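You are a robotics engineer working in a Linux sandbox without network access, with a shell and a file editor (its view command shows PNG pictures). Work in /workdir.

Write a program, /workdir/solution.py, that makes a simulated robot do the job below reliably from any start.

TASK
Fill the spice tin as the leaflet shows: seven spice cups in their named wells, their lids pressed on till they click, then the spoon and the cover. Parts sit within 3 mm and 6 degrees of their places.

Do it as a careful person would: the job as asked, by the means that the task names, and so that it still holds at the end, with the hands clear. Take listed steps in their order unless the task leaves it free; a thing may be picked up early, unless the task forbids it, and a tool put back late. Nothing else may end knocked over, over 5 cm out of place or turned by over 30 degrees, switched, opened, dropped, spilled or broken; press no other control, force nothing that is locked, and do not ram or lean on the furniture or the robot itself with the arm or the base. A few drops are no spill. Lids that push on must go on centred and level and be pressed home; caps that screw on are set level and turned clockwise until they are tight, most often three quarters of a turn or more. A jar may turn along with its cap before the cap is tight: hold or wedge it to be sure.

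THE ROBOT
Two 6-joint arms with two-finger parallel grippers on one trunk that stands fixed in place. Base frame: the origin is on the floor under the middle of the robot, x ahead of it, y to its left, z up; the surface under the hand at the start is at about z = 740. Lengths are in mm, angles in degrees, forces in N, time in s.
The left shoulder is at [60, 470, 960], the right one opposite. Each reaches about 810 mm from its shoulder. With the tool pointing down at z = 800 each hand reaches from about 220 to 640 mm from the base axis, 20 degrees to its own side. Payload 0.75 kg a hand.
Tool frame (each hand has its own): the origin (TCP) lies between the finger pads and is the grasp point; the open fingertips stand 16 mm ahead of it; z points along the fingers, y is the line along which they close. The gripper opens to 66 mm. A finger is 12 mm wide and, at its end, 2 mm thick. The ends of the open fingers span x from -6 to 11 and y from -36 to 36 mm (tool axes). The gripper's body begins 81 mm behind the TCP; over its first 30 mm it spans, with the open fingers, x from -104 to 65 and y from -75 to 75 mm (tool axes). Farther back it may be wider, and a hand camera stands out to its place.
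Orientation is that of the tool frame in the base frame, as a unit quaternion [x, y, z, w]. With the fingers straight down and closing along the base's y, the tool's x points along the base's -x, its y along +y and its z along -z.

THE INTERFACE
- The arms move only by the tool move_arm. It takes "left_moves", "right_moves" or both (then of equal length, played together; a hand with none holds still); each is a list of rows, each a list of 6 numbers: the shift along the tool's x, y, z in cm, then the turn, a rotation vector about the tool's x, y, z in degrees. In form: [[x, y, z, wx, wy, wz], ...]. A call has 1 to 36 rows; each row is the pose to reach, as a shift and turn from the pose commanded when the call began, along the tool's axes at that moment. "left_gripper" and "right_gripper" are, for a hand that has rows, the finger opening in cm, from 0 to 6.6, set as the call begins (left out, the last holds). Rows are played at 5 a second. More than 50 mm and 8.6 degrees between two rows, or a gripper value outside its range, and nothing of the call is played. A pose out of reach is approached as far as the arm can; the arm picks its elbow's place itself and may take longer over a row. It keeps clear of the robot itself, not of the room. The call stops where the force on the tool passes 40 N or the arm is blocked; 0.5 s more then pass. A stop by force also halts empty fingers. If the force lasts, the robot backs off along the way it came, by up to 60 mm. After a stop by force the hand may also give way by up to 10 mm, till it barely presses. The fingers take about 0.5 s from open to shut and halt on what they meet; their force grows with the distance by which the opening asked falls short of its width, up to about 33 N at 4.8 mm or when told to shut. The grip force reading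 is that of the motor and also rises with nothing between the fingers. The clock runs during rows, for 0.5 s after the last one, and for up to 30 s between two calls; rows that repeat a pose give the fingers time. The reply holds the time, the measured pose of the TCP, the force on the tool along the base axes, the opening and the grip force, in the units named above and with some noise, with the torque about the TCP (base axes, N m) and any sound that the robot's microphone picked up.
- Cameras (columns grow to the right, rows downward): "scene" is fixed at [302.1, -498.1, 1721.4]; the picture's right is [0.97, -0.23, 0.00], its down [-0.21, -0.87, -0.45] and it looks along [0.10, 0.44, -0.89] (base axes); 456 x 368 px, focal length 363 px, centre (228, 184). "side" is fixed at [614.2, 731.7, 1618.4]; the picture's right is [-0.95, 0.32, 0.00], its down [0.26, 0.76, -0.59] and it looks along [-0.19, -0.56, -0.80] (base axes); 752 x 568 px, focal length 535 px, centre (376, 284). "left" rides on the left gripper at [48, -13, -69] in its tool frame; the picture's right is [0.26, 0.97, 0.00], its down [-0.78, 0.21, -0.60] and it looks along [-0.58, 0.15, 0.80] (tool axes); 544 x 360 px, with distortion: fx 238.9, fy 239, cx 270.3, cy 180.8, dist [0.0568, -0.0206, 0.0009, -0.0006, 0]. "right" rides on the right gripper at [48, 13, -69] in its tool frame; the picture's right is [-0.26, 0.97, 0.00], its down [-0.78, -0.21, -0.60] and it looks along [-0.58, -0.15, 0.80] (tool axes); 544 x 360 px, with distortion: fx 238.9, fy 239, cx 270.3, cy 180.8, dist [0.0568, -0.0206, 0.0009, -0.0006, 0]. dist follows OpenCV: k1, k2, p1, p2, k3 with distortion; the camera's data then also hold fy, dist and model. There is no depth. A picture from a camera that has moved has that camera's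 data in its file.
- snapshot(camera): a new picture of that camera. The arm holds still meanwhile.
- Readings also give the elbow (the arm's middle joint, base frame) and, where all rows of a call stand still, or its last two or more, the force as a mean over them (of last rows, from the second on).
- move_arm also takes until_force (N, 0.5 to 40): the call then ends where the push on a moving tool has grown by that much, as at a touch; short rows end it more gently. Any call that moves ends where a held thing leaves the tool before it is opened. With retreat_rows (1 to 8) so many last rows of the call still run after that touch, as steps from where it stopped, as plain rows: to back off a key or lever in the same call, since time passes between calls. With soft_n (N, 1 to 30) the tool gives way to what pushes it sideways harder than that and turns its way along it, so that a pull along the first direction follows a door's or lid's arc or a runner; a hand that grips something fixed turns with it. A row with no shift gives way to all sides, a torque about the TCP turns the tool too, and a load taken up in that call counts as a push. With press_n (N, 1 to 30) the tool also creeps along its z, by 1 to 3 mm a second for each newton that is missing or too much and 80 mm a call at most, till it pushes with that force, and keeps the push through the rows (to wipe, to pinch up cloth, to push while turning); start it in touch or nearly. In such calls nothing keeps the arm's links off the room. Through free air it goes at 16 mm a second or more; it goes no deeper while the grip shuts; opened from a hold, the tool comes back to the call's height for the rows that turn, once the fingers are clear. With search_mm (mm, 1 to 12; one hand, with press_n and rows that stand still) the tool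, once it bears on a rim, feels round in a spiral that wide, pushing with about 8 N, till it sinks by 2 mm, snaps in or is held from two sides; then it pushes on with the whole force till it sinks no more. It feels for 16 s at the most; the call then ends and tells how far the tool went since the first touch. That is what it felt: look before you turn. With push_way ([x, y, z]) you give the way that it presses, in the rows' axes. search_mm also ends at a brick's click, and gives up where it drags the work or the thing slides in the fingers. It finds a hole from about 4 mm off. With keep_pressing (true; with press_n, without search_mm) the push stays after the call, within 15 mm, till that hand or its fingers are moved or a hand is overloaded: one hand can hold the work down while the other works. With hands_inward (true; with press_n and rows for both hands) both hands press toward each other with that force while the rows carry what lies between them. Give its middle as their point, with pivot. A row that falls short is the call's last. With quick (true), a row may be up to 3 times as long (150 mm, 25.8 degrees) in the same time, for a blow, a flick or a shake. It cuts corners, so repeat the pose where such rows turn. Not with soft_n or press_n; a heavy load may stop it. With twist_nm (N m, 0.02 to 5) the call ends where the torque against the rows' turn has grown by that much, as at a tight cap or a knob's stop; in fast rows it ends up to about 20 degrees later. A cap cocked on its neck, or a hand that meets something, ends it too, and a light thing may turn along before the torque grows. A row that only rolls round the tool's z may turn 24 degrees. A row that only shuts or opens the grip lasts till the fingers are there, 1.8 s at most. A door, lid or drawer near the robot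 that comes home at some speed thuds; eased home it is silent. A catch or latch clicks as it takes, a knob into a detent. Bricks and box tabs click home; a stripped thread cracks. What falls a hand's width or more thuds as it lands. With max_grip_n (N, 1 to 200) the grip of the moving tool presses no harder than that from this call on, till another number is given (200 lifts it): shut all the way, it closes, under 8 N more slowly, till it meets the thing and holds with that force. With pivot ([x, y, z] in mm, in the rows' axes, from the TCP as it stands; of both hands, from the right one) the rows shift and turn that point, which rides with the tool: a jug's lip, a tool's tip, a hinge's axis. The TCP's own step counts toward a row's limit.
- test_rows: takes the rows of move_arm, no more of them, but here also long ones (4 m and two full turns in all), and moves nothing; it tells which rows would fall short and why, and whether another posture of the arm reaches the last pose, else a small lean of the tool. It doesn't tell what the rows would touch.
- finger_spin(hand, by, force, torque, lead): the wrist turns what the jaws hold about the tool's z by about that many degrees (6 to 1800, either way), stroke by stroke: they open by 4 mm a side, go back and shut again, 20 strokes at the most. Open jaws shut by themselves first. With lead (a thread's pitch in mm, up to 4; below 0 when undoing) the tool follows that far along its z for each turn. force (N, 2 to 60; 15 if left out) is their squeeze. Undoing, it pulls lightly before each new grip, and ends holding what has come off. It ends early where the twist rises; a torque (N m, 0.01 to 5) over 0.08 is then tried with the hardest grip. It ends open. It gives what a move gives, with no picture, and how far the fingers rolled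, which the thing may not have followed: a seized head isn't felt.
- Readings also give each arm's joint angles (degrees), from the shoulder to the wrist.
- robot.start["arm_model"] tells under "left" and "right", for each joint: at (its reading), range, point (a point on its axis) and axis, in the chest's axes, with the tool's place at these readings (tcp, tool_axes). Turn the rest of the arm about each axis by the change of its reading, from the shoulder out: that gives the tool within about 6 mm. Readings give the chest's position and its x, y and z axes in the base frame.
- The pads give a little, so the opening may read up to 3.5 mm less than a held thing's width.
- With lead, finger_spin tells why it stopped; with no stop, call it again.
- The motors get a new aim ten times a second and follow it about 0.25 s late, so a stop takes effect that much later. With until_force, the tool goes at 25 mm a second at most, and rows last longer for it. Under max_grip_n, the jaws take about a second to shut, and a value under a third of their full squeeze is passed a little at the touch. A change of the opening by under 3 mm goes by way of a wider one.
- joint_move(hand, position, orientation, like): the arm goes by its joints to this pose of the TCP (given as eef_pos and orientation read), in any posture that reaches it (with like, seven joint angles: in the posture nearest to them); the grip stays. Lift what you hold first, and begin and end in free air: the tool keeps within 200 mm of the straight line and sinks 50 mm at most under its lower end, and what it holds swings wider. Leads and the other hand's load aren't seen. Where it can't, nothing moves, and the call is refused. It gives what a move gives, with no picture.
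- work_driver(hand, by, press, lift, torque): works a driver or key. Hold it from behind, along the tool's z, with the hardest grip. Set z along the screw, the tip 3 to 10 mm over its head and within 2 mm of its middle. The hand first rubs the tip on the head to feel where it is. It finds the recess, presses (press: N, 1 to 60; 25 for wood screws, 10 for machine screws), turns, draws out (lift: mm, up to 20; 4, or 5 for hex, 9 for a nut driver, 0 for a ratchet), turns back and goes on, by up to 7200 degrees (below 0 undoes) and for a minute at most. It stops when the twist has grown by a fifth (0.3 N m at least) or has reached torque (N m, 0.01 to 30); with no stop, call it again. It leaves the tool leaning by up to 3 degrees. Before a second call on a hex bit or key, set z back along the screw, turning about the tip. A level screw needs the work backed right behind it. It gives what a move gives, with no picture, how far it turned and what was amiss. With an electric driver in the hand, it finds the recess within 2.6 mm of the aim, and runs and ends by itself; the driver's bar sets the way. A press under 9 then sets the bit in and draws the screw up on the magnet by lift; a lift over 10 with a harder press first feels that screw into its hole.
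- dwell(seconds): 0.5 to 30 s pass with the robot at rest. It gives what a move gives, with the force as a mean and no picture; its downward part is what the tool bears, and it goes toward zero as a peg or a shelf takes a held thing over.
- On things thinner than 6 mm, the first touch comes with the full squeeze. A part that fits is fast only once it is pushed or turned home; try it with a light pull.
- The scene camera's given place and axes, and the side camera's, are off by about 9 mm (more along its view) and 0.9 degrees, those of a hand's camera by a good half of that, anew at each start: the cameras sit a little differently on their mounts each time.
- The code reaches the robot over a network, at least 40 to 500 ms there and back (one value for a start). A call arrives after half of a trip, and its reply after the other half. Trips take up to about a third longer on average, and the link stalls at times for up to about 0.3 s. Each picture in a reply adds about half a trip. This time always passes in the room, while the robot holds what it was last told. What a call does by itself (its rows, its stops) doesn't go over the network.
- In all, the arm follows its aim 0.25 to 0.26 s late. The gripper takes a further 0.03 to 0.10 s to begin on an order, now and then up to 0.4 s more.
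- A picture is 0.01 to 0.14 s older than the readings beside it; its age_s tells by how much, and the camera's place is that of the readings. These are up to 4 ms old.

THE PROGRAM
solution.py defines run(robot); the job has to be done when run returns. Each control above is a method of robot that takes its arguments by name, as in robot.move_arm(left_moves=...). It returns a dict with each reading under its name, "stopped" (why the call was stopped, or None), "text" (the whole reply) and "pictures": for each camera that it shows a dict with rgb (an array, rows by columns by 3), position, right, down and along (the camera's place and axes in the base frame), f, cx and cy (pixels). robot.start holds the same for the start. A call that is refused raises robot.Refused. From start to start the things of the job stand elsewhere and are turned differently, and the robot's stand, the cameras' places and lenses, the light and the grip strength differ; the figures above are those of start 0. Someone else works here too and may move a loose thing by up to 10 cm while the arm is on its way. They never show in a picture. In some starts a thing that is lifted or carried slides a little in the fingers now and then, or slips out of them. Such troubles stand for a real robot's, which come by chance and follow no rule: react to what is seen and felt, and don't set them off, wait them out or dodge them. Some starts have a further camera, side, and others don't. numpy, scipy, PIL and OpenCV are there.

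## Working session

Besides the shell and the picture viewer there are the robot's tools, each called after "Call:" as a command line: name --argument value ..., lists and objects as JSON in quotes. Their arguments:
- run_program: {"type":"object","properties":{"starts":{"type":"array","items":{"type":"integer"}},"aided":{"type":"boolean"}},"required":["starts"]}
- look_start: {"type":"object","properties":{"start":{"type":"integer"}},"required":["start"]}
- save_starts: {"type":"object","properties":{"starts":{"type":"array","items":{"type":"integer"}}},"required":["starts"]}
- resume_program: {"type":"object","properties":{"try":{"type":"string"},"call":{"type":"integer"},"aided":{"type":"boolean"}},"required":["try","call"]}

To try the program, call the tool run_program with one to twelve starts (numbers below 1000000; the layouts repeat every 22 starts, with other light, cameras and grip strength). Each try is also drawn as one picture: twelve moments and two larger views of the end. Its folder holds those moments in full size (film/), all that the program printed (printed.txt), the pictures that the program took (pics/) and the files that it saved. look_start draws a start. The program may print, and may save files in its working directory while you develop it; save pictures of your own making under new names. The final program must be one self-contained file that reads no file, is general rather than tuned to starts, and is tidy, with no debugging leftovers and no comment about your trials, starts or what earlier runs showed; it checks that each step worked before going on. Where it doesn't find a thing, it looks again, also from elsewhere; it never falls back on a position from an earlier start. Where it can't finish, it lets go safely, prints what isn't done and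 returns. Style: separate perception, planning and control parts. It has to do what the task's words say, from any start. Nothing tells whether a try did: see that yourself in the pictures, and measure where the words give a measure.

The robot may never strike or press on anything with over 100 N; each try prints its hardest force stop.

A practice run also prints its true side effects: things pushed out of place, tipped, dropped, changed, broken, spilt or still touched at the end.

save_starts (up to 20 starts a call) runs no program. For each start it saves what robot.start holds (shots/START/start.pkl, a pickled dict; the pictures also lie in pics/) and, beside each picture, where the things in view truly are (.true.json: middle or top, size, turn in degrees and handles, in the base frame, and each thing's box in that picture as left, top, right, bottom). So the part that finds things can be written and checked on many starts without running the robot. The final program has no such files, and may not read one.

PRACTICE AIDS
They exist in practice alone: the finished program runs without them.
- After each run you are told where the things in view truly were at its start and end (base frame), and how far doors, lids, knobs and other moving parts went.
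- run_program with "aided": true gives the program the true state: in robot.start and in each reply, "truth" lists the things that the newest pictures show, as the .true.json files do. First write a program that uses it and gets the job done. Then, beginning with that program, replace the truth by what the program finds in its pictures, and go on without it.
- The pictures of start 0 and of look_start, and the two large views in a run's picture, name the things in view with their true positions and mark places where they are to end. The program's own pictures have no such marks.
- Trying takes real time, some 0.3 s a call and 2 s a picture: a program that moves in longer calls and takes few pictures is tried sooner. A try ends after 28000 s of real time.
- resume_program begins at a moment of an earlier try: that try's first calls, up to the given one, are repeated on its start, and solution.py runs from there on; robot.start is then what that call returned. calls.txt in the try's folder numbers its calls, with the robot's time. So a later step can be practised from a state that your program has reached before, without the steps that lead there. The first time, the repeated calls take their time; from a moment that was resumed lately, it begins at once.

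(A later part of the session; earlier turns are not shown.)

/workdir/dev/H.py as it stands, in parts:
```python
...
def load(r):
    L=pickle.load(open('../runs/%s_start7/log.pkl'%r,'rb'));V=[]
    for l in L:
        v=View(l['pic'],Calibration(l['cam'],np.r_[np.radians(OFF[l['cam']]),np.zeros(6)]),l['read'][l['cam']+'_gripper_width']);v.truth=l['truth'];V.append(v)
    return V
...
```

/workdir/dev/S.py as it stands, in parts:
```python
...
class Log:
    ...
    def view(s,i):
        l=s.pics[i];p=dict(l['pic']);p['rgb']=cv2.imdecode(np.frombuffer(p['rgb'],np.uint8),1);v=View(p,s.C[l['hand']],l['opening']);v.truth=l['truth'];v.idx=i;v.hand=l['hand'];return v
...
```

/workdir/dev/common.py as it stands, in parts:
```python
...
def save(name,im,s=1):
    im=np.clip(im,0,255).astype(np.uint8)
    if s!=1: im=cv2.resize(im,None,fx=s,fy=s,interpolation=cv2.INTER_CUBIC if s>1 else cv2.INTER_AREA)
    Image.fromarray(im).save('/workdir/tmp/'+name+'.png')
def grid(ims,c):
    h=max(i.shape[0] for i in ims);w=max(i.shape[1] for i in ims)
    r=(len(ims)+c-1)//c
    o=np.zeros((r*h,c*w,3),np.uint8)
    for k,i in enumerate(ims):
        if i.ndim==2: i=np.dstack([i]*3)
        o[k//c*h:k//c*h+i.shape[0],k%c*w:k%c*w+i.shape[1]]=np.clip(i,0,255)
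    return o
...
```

```bash
cd /workdir && cat src/70_job.py; cat dev/build.sh dev/h.py dev/plain.py dev/ed.py
```

```text
# ======================================================================================================================
# Control: the job
# ======================================================================================================================

class Job:
    ATTEMPTS = 9
    HOPS = ((0, 0), (0, 0), (2, 0), (-2, 0), (0, 2), (0, -2), (4, 0), (-4, 0))      # along and across the pads

    def __init__(self, robot):
        self.rig, self.world = Rig(robot), World()
        self.scout = Scout(self.rig, self.world)
        self.hold = None

    @property
    def arm(self):
        return self.rig.arm

    def fill_tin(self):
        world = self.world
        self.scout.get_bearings()
        if world.missing():
            raise Impasse("not found: " + ", ".join(world.missing()))
        for name in WELLS:
            self.bring(world.named(name), cup_place(name))
            world.filled.append(name)
        for _ in WELLS:
            lid, name = Planner(world).next_lid(self.arm.hand)
            self.bring(lid, lid_place(name))
            world.lidded.append(name)
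        self.bring(world.named("spoon"), SPOON_PLACE)
        world.has_spoon = True
        self.bring(world.named("cover"), COVER_PLACE)
        world.has_cover = True

    def bring(self, thing, place):
        """Gets a thing to its place, by as many legs and tries as that takes."""
        for _ in range(self.ATTEMPTS):
            try:
                if self.hold or self.fetch(thing, place):
                    arrives = self.hold.leg.place is place
                    self.put()
                    if arrives and self.check(thing, place):
                        self.world.things.remove(thing)
                        return
            except Setback as setback:
                print("%s: %s" % (thing, setback))
                self.back_off()
        raise Impasse("the %s won't go to its place" % thing)

    def fetch(self, thing, place):
        """Plans the thing's next leg and takes hold of it. Gives False if something else had to be done first."""
        if thing.shape is SPOON and thing.bowl is None:
            self.scout.measure_bowl(thing)
            return False
        planner = Planner(self.world)
        leg = planner.route(thing, place)
        if leg.cost == np.inf:
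            self.tow(*planner.towing(thing, place))
            return False
        if not self.close_in(thing, leg):
            return False
        self.hold = Hold(thing, leg, self.grasp(thing, leg))
        self.arm.load = thing.shape.grip.weight
        self.world.things.remove(thing)
        return True

    def close_in(self, thing, leg):
        """Looks at a thing from over its grip, and tells whether it stands where the leg was planned for."""
        pose, planned = grip_pose(thing.shape, thing.foot, leg.pick_head, leg.lean), thing.foot
        view = self.scout.look_from(leg.hand, aloft(pose.shifted(UP * HOVER)))
        self.world.follow_changes(view)
        foot = self.world.sighting(thing, view, 20)
        if foot is None:
            self.scout.find_again(thing)
        else:
            thing.foot = foot
        if foot is None or norm(foot - planned) > 15:
            thing.bowl = None
            return False
        return Planner(self.world).stance_cost(leg.hand, thing.shape, foot, leg.pick_head, leg.lean,
                                               thing.shape.grip.wide) < np.inf

    def grasp(self, thing, leg):
        """From over a thing: takes a close look, goes down and shuts the fingers. Gives its pose in the tool frame."""
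        arm, shape, grip = self.arm, thing.shape, thing.shape.grip
        clear = UP * (shape.height - grip.tip + 5)
        arm.line(grip_pose(shape, thing.foot, leg.pick_head, leg.lean).shifted(clear + 12 * UP), opening=grip.wide)
        fit = fit_part(arm.look(), shape, thing.foot, 5, doubt=spread(3, 1, 0.01))
        if fit.support < 0.55:
            raise Setback("it is not where it was")
        thing.foot = np.r_[fit.pose.p[:2], thing.foot[2]]
        pose = grip_pose(shape, thing.foot, leg.pick_head, leg.lean)
        arm.settle(pose.shifted(clear), 1.5)
        if arm.lower(pose) > 4:
            raise Setback("the fingers met something on their way down")
        arm.relax()
        arm.set_fingers(0, grip.squeeze)
        if not grip.held[0] < arm.opening < grip.held[1]:
            arm.set_fingers(grip.wide)
            raise Setback("the fingers did not get it")
        part = arm.pose.inverse() @ Pose(thing.foot)
        return part.shifted([0, -part(UP * (grip.tip + grip.depth))[1], 0])

    def tow(self, leg, cup):
        """Slides the tin by one of its cups."""
        if cup is None:
            raise Impasse("no grip is within reach")
        start = grip_pose(CUP, cup.foot, leg.pick_head, leg.lean)
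        self.look_at_tin(self.scout.look_from(leg.hand, aloft(start.shifted(UP * HOVER))))
        shift, cup.foot = leg.place.foot - cup.foot, self.world.tin(cup_place(cup.name).foot)
        self.grasp(cup, leg)
        start = self.arm.pose
        self.arm.line(start.shifted(shift), step=5, learn=False)
        self.world.tin = self.world.tin.shifted((self.arm.pose.p - start.p) * [1, 1, 0])
        self.let_go(CUP.grip)
        self.scout.find_tin_again()

    def look_at_tin(self, view, free=None):
        """Brings the tin's pose up to date, and gives it just as this view has it."""
        fit = track_tin(view, self.world.tin, self.world.filled, free)
        if fit is None:
            if self.hold:
                self.set_aside()
            self.scout.find_tin_again()
            raise Setback("the tin was not where it had been")
        self.world.tin = levelled(fit.pose)
        return fit.pose

    def take_aim(self):
        """Measures the held thing and its place in one picture. Gives the tool's pose that joins the two."""
        hold, view = self.hold, self.arm.look()
        shape, place = hold.thing.shape, hold.leg.place
        hold.part = fit_held(view, shape, hold.part)
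        free = seen_past(view, shape, hold.part)
        foot = self.look_at_tin(view, free)(place.foot) if place.in_tin else place.foot
        if place.in_tin and shape is LID:
            seat = UP * (LID_SEAT - WELL_FLOOR)
            cup = fit_part(view, CUP, foot - seat, 2, doubt=spread(1, 0.5, 0.01), free=free)
            foot = cup.pose(seat) if cup.support > 0.7 and cup.seen > 0.3 else foot
        return hold.tool_at(foot)

    def put(self):
        """Carries the held thing to the end of its leg, seats it there and lets it go."""
        hold, arm, planner = self.hold, self.arm, Planner(self.world)
        thing, place = hold.thing, hold.leg.place
        end = hold.tool_at(planner.foot_of(place))
        if thing.shape is SPOON and not self.world.all_of(STAND):
            self.world.things.append(Thing("stand", STAND, thing.foot))
        arm.follow(planner.carry_path(arm.hand, arm.pose, end, arm.opening, hold.corners()))
        for hop in self.HOPS:
            if not self.holds():
                raise Setback("it slipped out of the fingers")
            goal = self.take_aim().shifted(rot_z(hold.leg.put_head)[:, :2] @ hop)
            arm.settle(goal.shifted(UP * (place.entry + 4)), 1 if place.in_tin else 3, hold.part.p)
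            if self.seat(goal):
                thing.foot = np.r_[(arm.pose @ hold.part).p[:2], planner.foot_of(place)[2]]
                self.world.things.append(thing)
                self.hold = None
                return self.let_go(thing.shape.grip)
            arm.relax()
            arm.line(goal.shifted(UP * (place.entry + 20)), step=8)
        if place.in_tin and thing.shape is not SPOON:
            self.set_aside()
        raise Setback("it does not go in")

    def seat(self, goal):
        """Lowers the held thing and presses it home: a lid until it clicks. Tells whether it went in."""
        arm, place = self.arm, self.hold.leg.place
        arm.sounds.clear()
        short = arm.lower(goal.shifted(-UP))
        if place.in_tin and self.hold.thing.shape is LID:
            for force in (4, 4, 4, 4, 4, 4):
                clicked = arm.heard("snap")
                arm.press(force)
                if clicked:
                    break
            return arm.heard("snap")
        if short > 3:
            arm.press(3)
            short = arm.lower(goal.shifted(-UP))
        return short < max(6, place.entry / 2)

    def let_go(self, grip):
        self.arm.load = 0
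        self.arm.relax()
        self.arm.set_fingers(grip.loose)
        self.arm.line(aloft(self.arm.pose.shifted(UP * 50)), step=15)
        self.arm.set_fingers(66)

    def check(self, thing, place):
        """Looks whether a thing that was let go sits in its place."""
        view = self.arm.look()
        if thing.shape is SPOON:
            return True
        tin = self.world.tin if thing.shape is COVER else self.look_at_tin(view)
        fit = fit_part(view, thing.shape, tin(place.foot), 8, rises=(0, 5, 10), doubt=spread(3, 3, 3))
        return True

    def holds(self):
        low, high = self.hold.thing.shape.grip.held
        return low - 2 < self.arm.opening < high + 2

    def set_aside(self):
        """Puts the held thing down on the nearest free spot that its grip allows."""
        hold, planner = self.hold, Planner(self.world)
        for foot in sorted(planner.free_spots(hold.thing), key=lambda foot: norm(foot - hold.thing.foot)):
            leg = planner.onward(hold.leg, hold.thing, Place(foot, 0, False))
            if leg.cost < np.inf:
                hold.leg = leg
                return self.put()
        raise Impasse("there is no room to put the %s down" % hold.thing)

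    def back_off(self):
        """After a setback: gets the hand into free air, and finds what it has lost."""
        arm = self.arm
        arm.relax()
        lost = self.hold.thing if self.hold and not self.holds() else None
        if lost:
            lost.foot, self.hold, arm.load = at_height(arm.pose.p, 0), None, 0
        arm.line(aloft(arm.pose), step=12, learn=False)
        arm.get_in_step()
        if lost:
            self.world.things.append(lost)
            self.scout.find_again(lost)

    def stand_down(self):
        if self.hold:
            self.set_aside()
        self.rig.rest()


def run(robot):
    job = Job(robot)
    try:
        job.fill_tin()
    except (Setback, Impasse, robot.Refused) as trouble:
        print("Giving up: %s." % trouble)
    job.stand_down()
    print("Not done: " + "; ".join(job.world.undone()) if job.world.undone() else "The tin is filled and covered.")
cd /workdir; if [ "$1" = final ]; then cat src/*.py > solution.py; else cat src/*.py dev/plain.py dev/h.py "$@" > solution.py; fi; python -m py_compile solution.py && python -m pyflakes solution.py 2>/dev/null
import pickle,time,traceback
np.set_printoptions(precision=1,suppress=True,linewidth=250)
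EV=[];PICS=[];ST=dict(t=0,call=0,depth=0,truth=[]);TR=open('trace.txt','w',buffering=1)
def say(*a):print('%4d %4d'%(ST['t'],ST['call']),' '*ST['depth'],*a,file=TR)
def short(x):
    n=type(x).__name__
    if n=='View':return 'v%s'%getattr(x,'idx','?')
    if n=='Fit':return 'fit(%s t%.1f s%.2f/%.2f)'%(x.pose.p,tilt_of(x.pose)/DEG,x.support,x.seen)
    if n=='Pose':return str(x.p)
    if n=='Thing':return '%s%s'%(x.name,x.foot)
    if n=='Leg':return 'leg(%s c%.0f l%.0f h%.0f>%.0f %s)'%(x.hand,x.cost,x.lean/DEG,x.pick_head/DEG,x.put_head/DEG,'tin' if x.place.in_tin else x.place.foot) if x.hand else 'noleg'
    if n=='Shape':return plain(x)[1] or '?'
    if isinstance(x,np.ndarray):return str(x) if x.size<4 else ''
    if isinstance(x,(float,np.floating)):return '%.2f'%x
    if isinstance(x,(str,int,bool,np.generic)) or x is None:return str(x)
    return ''
def watch(owner,name,enter=False,quiet=False):
    f=owner[name] if isinstance(owner,dict) else getattr(owner,name)
    def g(*a,**k):
        e=dict(name=name,args=plain(a),kw=plain(k),t=ST['t'],call=ST['call'],pic=len(PICS)-1);EV.append(e);s=' '.join(filter(None,map(short,a)))
        if enter:
            j=ST['job'];e.update(world=plain(j.world),hold=plain(j.hold),hand=j.arm.hand,arms={h:dict(errors=A.calibration.errors,aim=A.aim,bias=A.bias.copy(),in_step=A.in_step) for h,A in j.rig.arms.items()})
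            say(name.upper(),s);ST['depth']+=1
        try:r=f(*a,**k)
        except Exception as x:say('!!',name,repr(x));raise
        finally:ST['depth']-=enter
        e['out']=plain(r)
        if not enter and not quiet:say(name,s,'->',short(r),*([a[0].pose.p,'F',a[0].force,'w',a[0].opening] if owner is Arm else []))
        elif enter and r is not None:say('=',short(r))
        return r
    if isinstance(owner,dict):owner[name]=g
    else:setattr(owner,name,g)
class Proxy:
    def __init__(s,r):s.r=r;s.start=r.start;s.Refused=r.Refused
    def __getattr__(s,n):
        def g(**k):
            r=getattr(s.r,n)(**k);ST['t']=r.get('time',ST['t']);ST['call']+=1;ST['reply']=r
            if r.get('heard') or r.get('stopped'):say('**',r.get('heard'),r.get('stopped'))
            return r
        return g
_look=Arm.look
def look(a):
    v=_look(a);r=ST['reply'];v.idx=len(PICS);p=dict(r['pictures'][a.hand]);p['rgb']=cv2.imencode('.png',p['rgb'],[16,1])[1].tobytes();T=r.get('truth') or []
    PICS.append(dict(hand=a.hand,pic=p,opening=a.opening,truth=T,t=ST['t']));t=min(T,key=lambda t:norm(t['centre']-a.pose.p),default=None)
    say('look v%d'%v.idx,a.hand,a.pose.p,'w',a.opening,*([t['name'],t['centre'],'tilt',t['tilt']] if t else []));return v
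Arm.look=look
for n in 'fit_part track_tin find_tin fit_held bowl_bearing'.split():watch(globals(),n)
for n in 'settle lower press set_fingers'.split():watch(Arm,n)
for n in 'bring close_in grasp tow put check back_off set_aside'.split():watch(Job,n,True)
for n in 'calibrate_arm find_again find_tin_again measure_bowl'.split():watch(Scout,n,True)
watch(World,'take_stock',True)
_fc=World.follow_changes
def fc(w,v):
    b=[t.foot for t in w.things];r=_fc(w,v)
    for t,f in zip(w.things,b):
        if t.foot is not f:say('MOVED',t.name,f,t.foot)
    return r
World.follow_changes=fc
_init=Job.__init__
def init(j,r):_init(j,r);ST['job']=j
Job.__init__=init
_run=run
def run(robot):
    try:_run(Proxy(robot))
    except Exception:say(traceback.format_exc());print(traceback.format_exc()[-400:])
    finally:pickle.dump(dict(ev=EV,pics=PICS,errors={h:a.calibration.errors for h,a in ST['job'].rig.arms.items()}),open('ev.pkl','wb'))
SHAPES=dict(CUP=CUP,LID=LID,SPOON=SPOON,STAND=STAND,COVER=COVER)
def plain(x):
    n=type(x).__name__
    if n=='View':return ('@View',getattr(x,'idx',None))
    if n=='Shape':return ('@Shape',next((k for k,v in SHAPES.items() if v is x),None))
    if n in('Pose','Thing','World','Hold'):return ('@obj',n,plain(x.__dict__))
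    if n in('Place','Leg','Fit','Spot','Grip'):return ('@nt',n,[plain(v) for v in x])
    if isinstance(x,np.ndarray):return x.copy() if x.size<3000 else None
    if isinstance(x,dict):return {k:plain(v) for k,v in x.items()}
    if isinstance(x,(list,tuple)):return [plain(v) for v in x]
    if isinstance(x,(str,int,float,bool,np.generic)) or x is None:return x
    return n
def unplain(x,V=None):
    if isinstance(x,tuple):
        if x[0]=='@View':return V(x[1]) if V and x[1] is not None else None
        if x[0]=='@Shape':return SHAPES.get(x[1])
        if x[0]=='@nt':return globals()[x[1]](*unplain(x[2],V))
        o=object.__new__(globals()[x[1]]);o.__dict__.update(unplain(x[2],V));return o
    if isinstance(x,dict):return {k:unplain(v,V) for k,v in x.items()}
    if isinstance(x,list):return [unplain(v,V) for v in x]
    return x
def ed(f,*pairs):
    import glob
    p=glob.glob('/workdir/src/'+f+'*')[0];s=open(p).read()
    for a,b in zip(pairs[::2],pairs[1::2]):
        if isinstance(a,tuple):
            i=s.index(a[0]);j=s.index(a[1],i+len(a[0])) if a[1] else len(s);s=s[:i]+b+s[j:]
        else:
            assert s.count(a)==1,(s.count(a),a);s=s.replace(a,b)
    open(p,'w').write(s)
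```

```bash
cd /workdir && cat dev/S.py dev/common.py dev/t20.py dev/t12.py dev/st.py; ls runs dev
```

```text
import glob,pickle,time,sys
from common import save,grid,truth,start
for _f in sorted(glob.glob('/workdir/src/*.py')):exec(compile(open(_f).read(),_f,'exec'))
np.set_printoptions(precision=2,suppress=True,linewidth=200)
def draw(v,edges,s=2,box=None,free=None):
    im=v.image*(.6+.4*(v.free if free is None else free)[...,None]);im=cv2.resize(im,None,fx=s,fy=s,interpolation=2).clip(0,255).astype(np.uint8)
    if len(edges):
        for u in v.project(edges[:,0] if edges.ndim==3 else edges):
            x,y=np.round((u+.5)*s-.5).astype(int)
            if 0<=x<im.shape[1] and 0<=y<im.shape[0]:im[y,x]=(255,0,255) ; im[y:y+1+(s>2),x:x+1+(s>2)]=(255,0,255)
    if box is not None:
        c,h=box;u=v.project(c);im=cv2.getRectSubPix(im,(int(2*h*s),int(2*h*s)),(float(round(u[0]*s))+.5,float(round(u[1]*s))+.5))
    return im
def data(pat='012_*'):
    for f in sorted(glob.glob('/workdir/runs/%s/log.pkl'%pat),key=lambda f:int(f.split('start')[1].split('/')[0])):
        L,T,E,tin=pickle.load(open(f,'rb'));C={h:Calibration(h,E[h]) for h in HANDS};V=[]
        for l in L:v=View(l['pic'],C[l['hand']],l['opening']);v.tag=l['tag'];v.truth=l['truth'];v.hand=l['hand'];V.append(v)
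        yield int(f.split('start')[1].split('/')[0]),V,T,Pose(*tin)
exec(open('/workdir/dev/plain.py').read())
class Log:
    def __init__(s,name):
        s.name=name;d=pickle.load(open('/workdir/runs/%s/ev.pkl'%name,'rb'));s.ev,s.pics=d['ev'],d['pics'];s.C={h:Calibration(h,d['errors'][h]) for h in HANDS}
    def view(s,i):
        l=s.pics[i];p=dict(l['pic']);p['rgb']=cv2.imdecode(np.frombuffer(p['rgb'],np.uint8),1);v=View(p,s.C[l['hand']],l['opening']);v.truth=l['truth'];v.idx=i;v.hand=l['hand'];return v
    def events(s,name):
        for e in s.ev:
            if e['name']==name:yield unplain(e,s.view)
def logs(pat):
    for f in sorted(glob.glob('/workdir/runs/%s/ev.pkl'%pat)):yield Log(f.split('/')[-2])
import pickle,json,glob,os,numpy as np,cv2
from PIL import Image
def start(n): return pickle.load(open(f'/workdir/shots/{n}/start.pkl','rb'))
def truth(n):
    out=[]
    for f in glob.glob(f'/workdir/shots/{n}/pics/*.true.json'):
        for t in json.load(open(f))['things']:
            if not any(t['name']==o['name'] and t.get('centre')==o.get('centre') for o in out): out.append(t)
    return out
def save(name,im,s=1):
    im=np.clip(im,0,255).astype(np.uint8)
    if s!=1: im=cv2.resize(im,None,fx=s,fy=s,interpolation=cv2.INTER_CUBIC if s>1 else cv2.INTER_AREA)
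    Image.fromarray(im).save('/workdir/tmp/'+name+'.png')
def grid(ims,c):
    h=max(i.shape[0] for i in ims);w=max(i.shape[1] for i in ims)
    r=(len(ims)+c-1)//c
    o=np.zeros((r*h,c*w,3),np.uint8)
    for k,i in enumerate(ims):
        if i.ndim==2: i=np.dstack([i]*3)
        o[k//c*h:k//c*h+i.shape[0],k%c*w:k%c*w+i.shape[1]]=np.clip(i,0,255)
    return o
def proj(p,P):
    P=np.asarray(P,float)-p['position']
    x=P@p['right'];y=P@p['down'];z=P@p['along']
    x=x/z;y=y/z
    if 'dist' in p:
        k1,k2,p1,p2,k3=p['dist'];r=x*x+y*y;g=1+k1*r+k2*r*r+k3*r**3
        x,y=x*g+2*p1*x*y+p2*(r+2*x*x),y*g+p1*(r+2*y*y)+2*p2*x*y
    return np.stack([p['f']*x+p['cx'],p.get('fy',p['f'])*y+p['cy']],-1)
def top(p,c,half,z,res=1.):
    a=np.arange(-half,half,res)
    Y,X=np.meshgrid(c[1]-a,c[0]-a)
    uv=proj(p,np.dstack([X,Y,np.full_like(X,z)])).astype(np.float32)
    return cv2.remap(p['rgb'],uv[...,0],uv[...,1],cv2.INTER_CUBIC)
from S import *
cv2.setNumThreads(1)
def sets():
    if sys.argv[2]=='012':
        for n,V,T,tin in data():yield n,[v for v in V if v.tag in ('seek','survey','calib')],tin
    else:
        for L in logs(sys.argv[2]+'*'):
            e=next(e for e in L.ev if e['name']=='take_stock');yield L.name[9:],[L.view(i) for i in range(e['pic']+1)],unplain(e['world']).tin
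import S
_s=S.spot_in_all;R={}
def sia(v,sh,t):R[sh]=_s(v,sh,t);return R[sh]
S.spot_in_all=sia
for n,V,tin in sets():
    w=World();w.tin=tin;w.take_stock(V,{h:tint_at([v for v in V if v.hand==h][:8],tin.p+ring(60)*145) for h in HANDS});o=[]
    for sh in (COVER,CUP,SPOON,LID):
        ok=[s for s,f in R[sh] if any(t.foot is f for t in w.things)];no=[s for s,f in R[sh] if not any(t.foot is f for t in w.things) and w.room_at(f)>sh.radius-12];bl=[s for s,f in R[sh] if w.room_at(f)<=sh.radius-12 and norm(f-tin.p)>130]
        o.append('%d %.2f|%.2f(%.2f)'%(len(ok),min(ok,default=0),max(no,default=0),max(bl,default=0)))
    print(n,o,w.missing(),(np.array(w.leaflet)-tin.p[[0,1,1]]).round())
from S import *
W=pickle.load(open('../tmp/worlds.pkl','rb'))
for n,d in list(W.items())[int(sys.argv[1])::2]:
    w=World();w.tin=Pose(*d['tin']);w.table=d['table'];w.leaflet=d['leaflet'];w.things=[Thing(k,{'lid':LID,'cover':COVER,'spoon':SPOON}.get(k,CUP),f) for k,f in d['things']];w.named('spoon').bowl=d['bowl']
    o=[];t0=time.time();hand='left'
    def bring(t,pl):
        global hand
        for _ in range(4):
            P=Planner(w);l=P.route(t,pl)
            if l.cost==np.inf:
                l,c=P.towing(t,pl)
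                if not c:o.append('FAIL');return
                w.tin=w.tin.shifted(l.place.foot-c.foot);o.append('TOW%s%s%s'%(l.hand[0],c.name[:3],(l.place.foot-c.foot)[:2].round()));continue
            e=P.foot_of(l.place);w.things.remove(t);hand=l.hand;a=grip_pose(t.shape,t.foot,l.pick_head,l.lean);b=grip_pose(t.shape,e,l.put_head,l.lean);P=Planner(w);ld=a.inverse()(t.foot+cylinder(*t.shape.solids[0]));q=P.carry_path(hand,a,b,50,ld)
            o.append('%s%d(%d,%d,%d,h%d)%s%s'%(l.hand[0].upper(),l.cost,round(l.lean/DEG),swing_of(hand,t.foot,l.pick_head)/DEG,swing_of(hand,e,l.put_head)/DEG,forward(hand,q[-1])(ld)[:,2].min()-739.5,'' if l.place.in_tin else '>','' if all(map(in_range,q)) else '!!'))
            if l.place.in_tin:return
            t.foot=e;w.things.append(t)
    for k in WELLS:bring(w.named(k),cup_place(k));w.filled.append(k)
    o.append('|')
    while w.all_of(LID):t,k=Planner(w).next_lid(hand);bring(t,lid_place(k));w.lidded.append(k)
    o.append('|');s=w.named('spoon');bring(s,SPOON_PLACE);w.things.append(Thing('stand',STAND,s.foot));w.has_spoon=True;bring(w.named('cover'),COVER_PLACE);print(n,round(time.time()-t0),' '.join(o))
from S import *
for L in logs(sys.argv[1]+'*'):
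    E=[unplain(e) for e in L.ev];o=[];held=[];sup=[]
    for i,e in enumerate(E):
        if e['name']=='put':
            h=e['hold'];j=next((k for k in range(i+1,len(E)) if 'world' in E[k]),len(E));S=E[i+1:j]
            o.append('%s%s:%s'%(h.thing.name[:2],'' if h.leg.place.in_tin else '>',''.join('%.0f'%max(0,x['out']) if x['name']=='lower' and 'out' in x else 'p' if x['name']=='press' else '/' if x['name']=='fit_held' else '' for x in S)[1:]))
        if e['name']=='fit_held' and 'out' in e:
            d=e['args'][2].step_to(e['out'])
            if norm(d[:2])>1.5 or abs(d[2])>3 or norm(d[3:5])>3*DEG:held.append((e['pic'],plain(e['args'][1])[1],d[:3].round(1).tolist(),round(norm(d[3:5])/DEG)))
        if e['name']=='track_tin':sup.append(round(float(e['out'].support),2) if e['out'] else 0)
    print(L.name[9:],' '.join(o),'\n    held',held[:6],'tin',sorted(sup)[:4])
dev:
H.py
S.py
arm0.py
base.py
build.sh
common.py
ed.py
fing.py
fit0.py
fit1.py
h.py
kin.py
last.sh
plain.py
recal.py
rz.py
sl.py
st.py
t.py
t1.py
t10.py
t11.py
t12.py
t13.py
t14.py
t15.py
t16.py
t17.py
t18.py
t19.py
t2.py
t20.py
t3.py
t4.py
t5.py
t6.py
t7.py
t8.py
t9.py
x.py
x2.py

runs:
003_start0
004_start3
004_start7
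005_start7
006_start0
006_start5
006_start7
007_start7
008_start7
009_start7
010_start7
011_start9
012_start0
012_start10
012_start11
012_start15
012_start2
012_start31
012_start5
012_start8
013_start0
013_start11
013_start5
014_start0
015_start0
015_start5
015_start8
016_start1
016_start10
016_start2
016_start3
016_start4
016_start5
016_start6
016_start8
```

View /workdir/start0/pics/000_side.png

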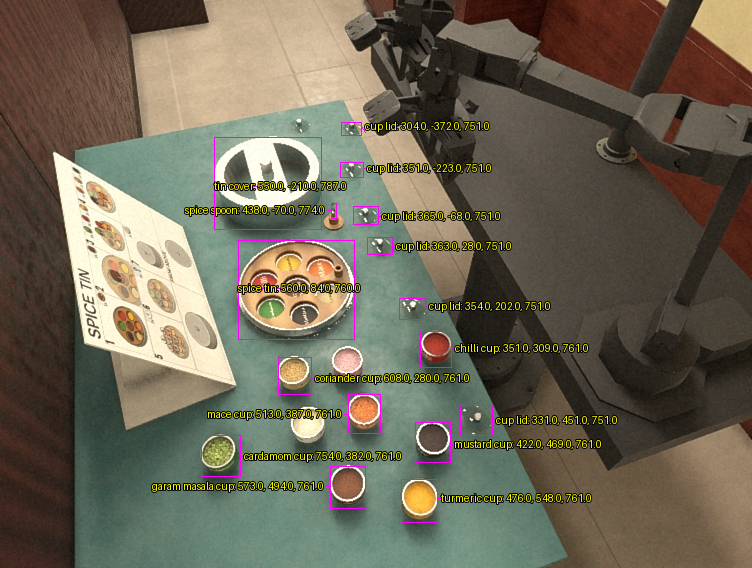

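```bash
cd /workdir && ls runs/016_start2 runs/016_start2/film; tail -50 runs/016_start2/trace.txt | cut -c1-200
```

```text
runs/016_start2:
calls.txt
ev.pkl
film
film.png
pics
printed.txt
solution.py
trace.txt

runs/016_start2/film:
00_0s.png
01_40s.png
02_62s.png
03_99s.png
04_175s.png
05_252s.png
06_320s.png
07_447s.png
08_624s.png
09_819s.png
10_908s.png
11_1053s.png
 871  458   BACK_OFF 
 874  460   TOW leg(right c7 l57 h60>60 [453.7 -88.9 744. ]) cardamom[ 470.3 -100.1  744. ]
 879  462    look v105 right [ 465.6 -110.8  879.2] w 66.1 cup lid [467.0, -92.0, 793.0] tilt 0
 879  462    track_tin v105 [516.7 -50.4 740. ] None -> fit([515.6 -49.5 740. ] t0.1 s0.78/0.80)
 879  462    GRASP cardamom[468.7 -98.7 744. ] leg(right c7 l57 h60>60 [453.7 -88.9 744. ])
 882  464     look v106 right [ 466.2 -105.8  814.8] w 66.1 cup lid [467.0, -92.0, 793.0] tilt 0
 882  464     fit_part v106 CUP [468.7 -98.7 744. ] 5 -> fit([467.3 -98.9 744.4] t0.0 s0.99/1.00)
 884  465     settle [ 462.7 -106.9  802.2] 1.50 -> None [ 463.1 -108.   803.4] F [2.7 0.7 3.2] w 66.1
 888  468     lower [ 462.7 -106.9  781.2] -> -0.58 [ 464.3 -106.7  780.7] F [-4.4 -3.3  4.3] w 66.1
 891  470     set_fingers 0 24 -> None [ 464.7 -106.8  780.5] F [-4.5 -2.6 -0.6] w 52.2
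 891  470    = [-26.1  -0.2  26.7]
 896  473    set_fingers 59 -> None [ 456.5 -102.8  781.4] F [-0.4 -1.5  0.6] w 59.2
 900  475    set_fingers 66 -> None [ 457.8 -103.5  883.7] F [ 0.7 -0.5 -3.8] w 66.1
 900  475    FIND_TIN_AGAIN 
 905  477     look v107 right [ 450.5  -51.3 1014.1] w 66.1 cup lid [444.0, -23.0, 793.0] tilt 0
 905  477     find_tin v107 280 -> None
 907  479     look v108 right [ 379.   -51.  1009.8] w 66.1 cup lid [444.0, -23.0, 793.0] tilt 0
 907  479     find_tin v108 280 -> None
 911  481     look v109 right [ 521.1  -51.9 1010. ] w 66.1 cup lid [573.0, -59.0, 793.0] tilt 0
 911  481     find_tin v109 280 -> None
 914  483     look v110 right [ 448.4 -150.1 1009.3] w 66.1 cup lid [459.0, -89.0, 793.0] tilt 0
 914  483     find_tin v110 280 -> fit([510.9 -48.8 736.8] t0.5 s0.64/0.92)
 914  483   CLOSE_IN spoon[ 356.2 -209.7  740. ] leg(right c23 l33 h364>374 tin)
 931  486    look v111 right [ 349.3 -208.4  881.4] w 66.1 spice spoon [358.0, -204.0, 768.0] tilt 0
 931  486    FIND_AGAIN spoon[ 356.2 -209.7  740. ]
 945  489     look v112 right [ 330.7 -289.1  929.7] w 66.1 spice spoon [358.0, -204.0, 768.0] tilt 0
 950  491     look v113 right [ 280.1 -137.6  929.1] w 66.1 spice spoon [358.0, -204.0, 768.0] tilt 0
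 954  493     look v114 right [ 382.2 -213.   930.1] w 66.1 spice spoon [358.0, -204.0, 768.0] tilt 0
 963  496     look v115 left [383.4 114.4 970.5] w 65.5 cup lid [492.0, 25.0, 793.0] tilt 0
 967  498     look v116 left [530.7 -31.9 970.4] w 65.5 cup lid [557.0, 7.0, 793.0] tilt 0
 972  500     look v117 left [330.7 -33.8 971.8] w 65.5 cup lid [444.0, -23.0, 793.0] tilt 0
 984  503     look v118 right [282.4  11.1 996.9] w 66.1 cup lid [444.0, -23.0, 793.0] tilt 0
 988  505     look v119 right [ 531.8  -64.9 1000.6] w 66.1 cup lid [527.0, -106.0, 793.0] tilt 0
 992  507     look v120 right [ 529.5 -214.8 1000.7] w 66.1 cup lid [527.0, -106.0, 793.0] tilt 0
 995  509     look v121 right [ 530.8 -439.5  998. ] w 66.1 tin cover [583.0, -338.0, 787.0] tilt 0
 999  511     look v122 right [ 530.2 -438.9  999.5] w 66.1 tin cover [583.0, -338.0, 787.0] tilt 0
1001  513     look v123 right [ 429.8 -439.6 1000. ] w 66.1 tin cover [583.0, -338.0, 787.0] tilt 0
1004  515     look v124 right [ 480.7 -513.8  999.7] w 66.1 tin cover [583.0, -338.0, 787.0] tilt 0
1007  517     look v125 right [ 529.  -587.9  999.8] w 66.1 tin cover [583.0, -338.0, 787.0] tilt 0
1018  520     look v126 left [280.2 267.3 999.5] w 65.5 cup lid [492.0, 25.0, 793.0] tilt 0
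1022  522     look v127 left [ 281.   265.7 1000.2] w 65.5 cup lid [492.0, 25.0, 793.0] tilt 0
1026  524     look v128 left [531.9 191.1 996.6] w 65.5 cup lid [492.0, 25.0, 793.0] tilt 0
1028  526     look v129 left [530.5 266.4 997.7] w 65.5 cup lid [492.0, 25.0, 793.0] tilt 0
1031  528     look v130 left [529.  341.2 998.6] w 65.5 cup lid [492.0, 25.0, 793.0] tilt 0
1034  530     look v131 left [ 530.4  418.4 1000.1] w 65.5 cup lid [492.0, 25.0, 793.0] tilt 0
1038  532     look v132 left [529.7 417.  999.5] w 65.5 cup lid [492.0, 25.0, 793.0] tilt 0
1043  534     look v133 left [ 482.   342.2 1000.6] w 65.5 cup lid [492.0, 25.0, 793.0] tilt 0
1043  534     !! find_again Impasse('the spoon is not to be found')
1043  534    !! close_in Impasse('the spoon is not to be found')
1043  534   !! bring Impasse('the spoon is not to be found')
```

```bash
cd /workdir && grep -n "spoon" runs/016_start2/trace.txt | head -30 | cut -c1-190; grep -n -i "spoon\|tow" runs/016_start10/trace.txt | head -20 | cut -c1-190; python - <<'E'
import json,glob
for f in glob.glob('/workdir/shots/2/pics/*scene*.true.json'):
    d=json.load(open(f));print(d.keys())
    for t in d['things']:
        if 'spoon' in t['name'] or 'tin' in t['name']:print(t)
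E
```

```text
2:  14    5   look v0 right [ 449.2  -49.2 1009.3] w 66.1 spice spoon [399.0, -149.0, 774.0] tilt 0
8:  31   15   look v5 right [ 475.  -134.7  950.3] w 66.1 spice spoon [399.0, -149.0, 774.0] tilt 0
9:  35   17   look v6 right [ 424.4 -136.4  949.2] w 66.1 spice spoon [399.0, -149.0, 774.0] tilt 0
19:  45   21  look v8 right [ 275.8 -163.5  999.5] w 66.1 spice spoon [399.0, -149.0, 774.0] tilt 0
459: 742  400  BRING spoon[ 399.  -155.3  740. ]
460: 742  400   MEASURE_BOWL spoon[ 399.  -155.3  740. ]
461: 751  403    look v90 right [ 386.9 -160.6  868.9] w 65.8 spice spoon [399.0, -149.0, 774.0] tilt 0
484: 796  427   CLOSE_IN spoon[ 399.  -155.3  740. ] leg(right c15 l38 h364>377 tin)
485: 813  430    look v97 right [ 390.9 -156.   878.3] w 66.1 spice spoon [399.0, -149.0, 774.0] tilt 0
487: 813  430   GRASP spoon[ 399.  -155.3  740. ] leg(right c15 l38 h364>377 tin)
488: 816  432    look v98 right [ 390.2 -156.3  832.2] w 38.0 spice spoon [399.0, -149.0, 774.0] tilt 0
495: 831  441    look v99 right [594.9 -23.2 872.2] w 20.3 spice spoon [601.0, -12.0, 852.0] tilt 2
500: 836  443      look v100 right [ 350.3 -213.3  871.6] w 20.3 spice spoon [358.0, -206.0, 852.0] tilt 2
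538: 914  483   CLOSE_IN spoon[ 356.2 -209.7  740. ] leg(right c23 l33 h364>374 tin)
539: 931  486    look v111 right [ 349.3 -208.4  881.4] w 66.1 spice spoon [358.0, -204.0, 768.0] tilt 0
540: 931  486    FIND_AGAIN spoon[ 356.2 -209.7  740. ]
541: 945  489     look v112 right [ 330.7 -289.1  929.7] w 66.1 spice spoon [358.0, -204.0, 768.0] tilt 0
542: 950  491     look v113 right [ 280.1 -137.6  929.1] w 66.1 spice spoon [358.0, -204.0, 768.0] tilt 0
543: 954  493     look v114 right [ 382.2 -213.   930.1] w 66.1 spice spoon [358.0, -204.0, 768.0] tilt 0
563:1043  534     !! find_again Impasse('the spoon is not to be found')
564:1043  534    !! close_in Impasse('the spoon is not to be found')
565:1043  534   !! bring Impasse('the spoon is not to be found')
9:  35   17   look v6 right [ 360.1 -176.4  948.6] w 66.0 spice spoon [405.0, -203.0, 774.0] tilt 0
468: 729  391  BRING spoon[ 404.6 -206.6  740. ]
469: 729  391   MEASURE_BOWL spoon[ 404.6 -206.6  740. ]
470: 738  394    look v96 right [ 385.6 -213.2  867.1] w 66.0 spice spoon [405.0, -203.0, 774.0] tilt 0
472: 738  394   CLOSE_IN spoon[ 404.6 -206.6  740. ] leg(right c14 l38 h172>447 tin)
473: 744  396    look v97 right [ 413.5 -207.6  879.8] w 66.0 spice spoon [405.0, -203.0, 774.0] tilt 0
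475: 744  396   GRASP spoon[ 404.6 -206.6  740. ] leg(right c14 l38 h172>447 tin)
476: 747  398    look v98 right [ 412.4 -207.9  832.6] w 38.1 spice spoon [405.0, -203.0, 774.0] tilt 0
477: 747  398    fit_part v98 SPOON [ 404.6 -206.6  740. ] 5 -> fit([ 404.4 -206.5  740.4] t0.0 s1.00/0.82)
483: 762  406    look v99 right [506.7  42.7 870.7] w 20.4 spice spoon [507.0, 54.0, 852.0] tilt 0
484: 762  406    fit_held v99 SPOON [-26.1  -0.2  46.7] -> [-26.1  -0.2  46.7]
488: 766  408      look v100 right [ 362.1 -266.3  870.4] w 20.4 spice spoon [363.0, -255.0, 851.0] tilt 0
489: 766  408      fit_held v100 SPOON [-26.1  -0.2  46.7] -> [-26.1  -0.2  46.7]
514: 802  432   CLOSE_IN spoon[ 363.  -259.8  740. ] leg(right c15 l38 h172>447 tin)
515: 807  434    look v109 right [ 370.9 -260.9  878. ] w 66.0 spice spoon [364.0, -257.0, 768.0] tilt 0
516: 807  434    FIND_AGAIN spoon[ 363.  -259.8  740. ]
517: 810  436     look v110 right [ 372.4 -204.1  930.8] w 66.0 spice spoon [364.0, -257.0, 768.0] tilt 0
518: 814  438     look v111 right [ 421.9 -205.   929.9] w 66.0 spice spoon [364.0, -257.0, 768.0] tilt 0
519: 817  440     look v112 right [ 322.1 -279.1  929.7] w 66.0 spice spoon [364.0, -257.0, 768.0] tilt 0
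539: 902  481     !! find_again Impasse('the spoon is not to be found')
dict_keys(['time_s', 'things'])
{'name': 'spice tin', 'centre': [556.0, 8.0, 760.0], 'size': [232.0, 232.0, 40.0], 'yaw': 91.0, 'tilt': 0, 'foot_top_z': [740.0, 780.0], 'box': [213, 129, 289, 193]}
{'name': 'spice spoon', 'centre': [399.0, -149.0, 774.0], 'size': [22.0, 9.0, 56.0], 'yaw': -84.0, 'tilt': 0, 'foot_top_z': [746.0, 802.0], 'box': [234, 213, 239, 222]}
{'name': 'tin cover', 'centre': [583.0, -338.0, 787.0], 'size': [232.0, 232.0, 94.0], 'yaw': -3.0, 'tilt': 0, 'foot_top_z': [740.0, 834.0], 'box': [289, 192, 381, 282]}
```

```bash
cd /workdir/dev && python - <<'E'
from S import *
ims=[]
for n,ids in (('016_start2',(90,98,99)),('016_start10',(96,98,99))):
    L=Log(n)
    for i in ids: ims.append(L.view(i).image)
save('a',grid(ims,3))
E
ls /workdir/tmp | head -50
```

```text
a.png
b.png
fit0.pkl
fit1.pkl
o0
o1
worlds.pkl
```

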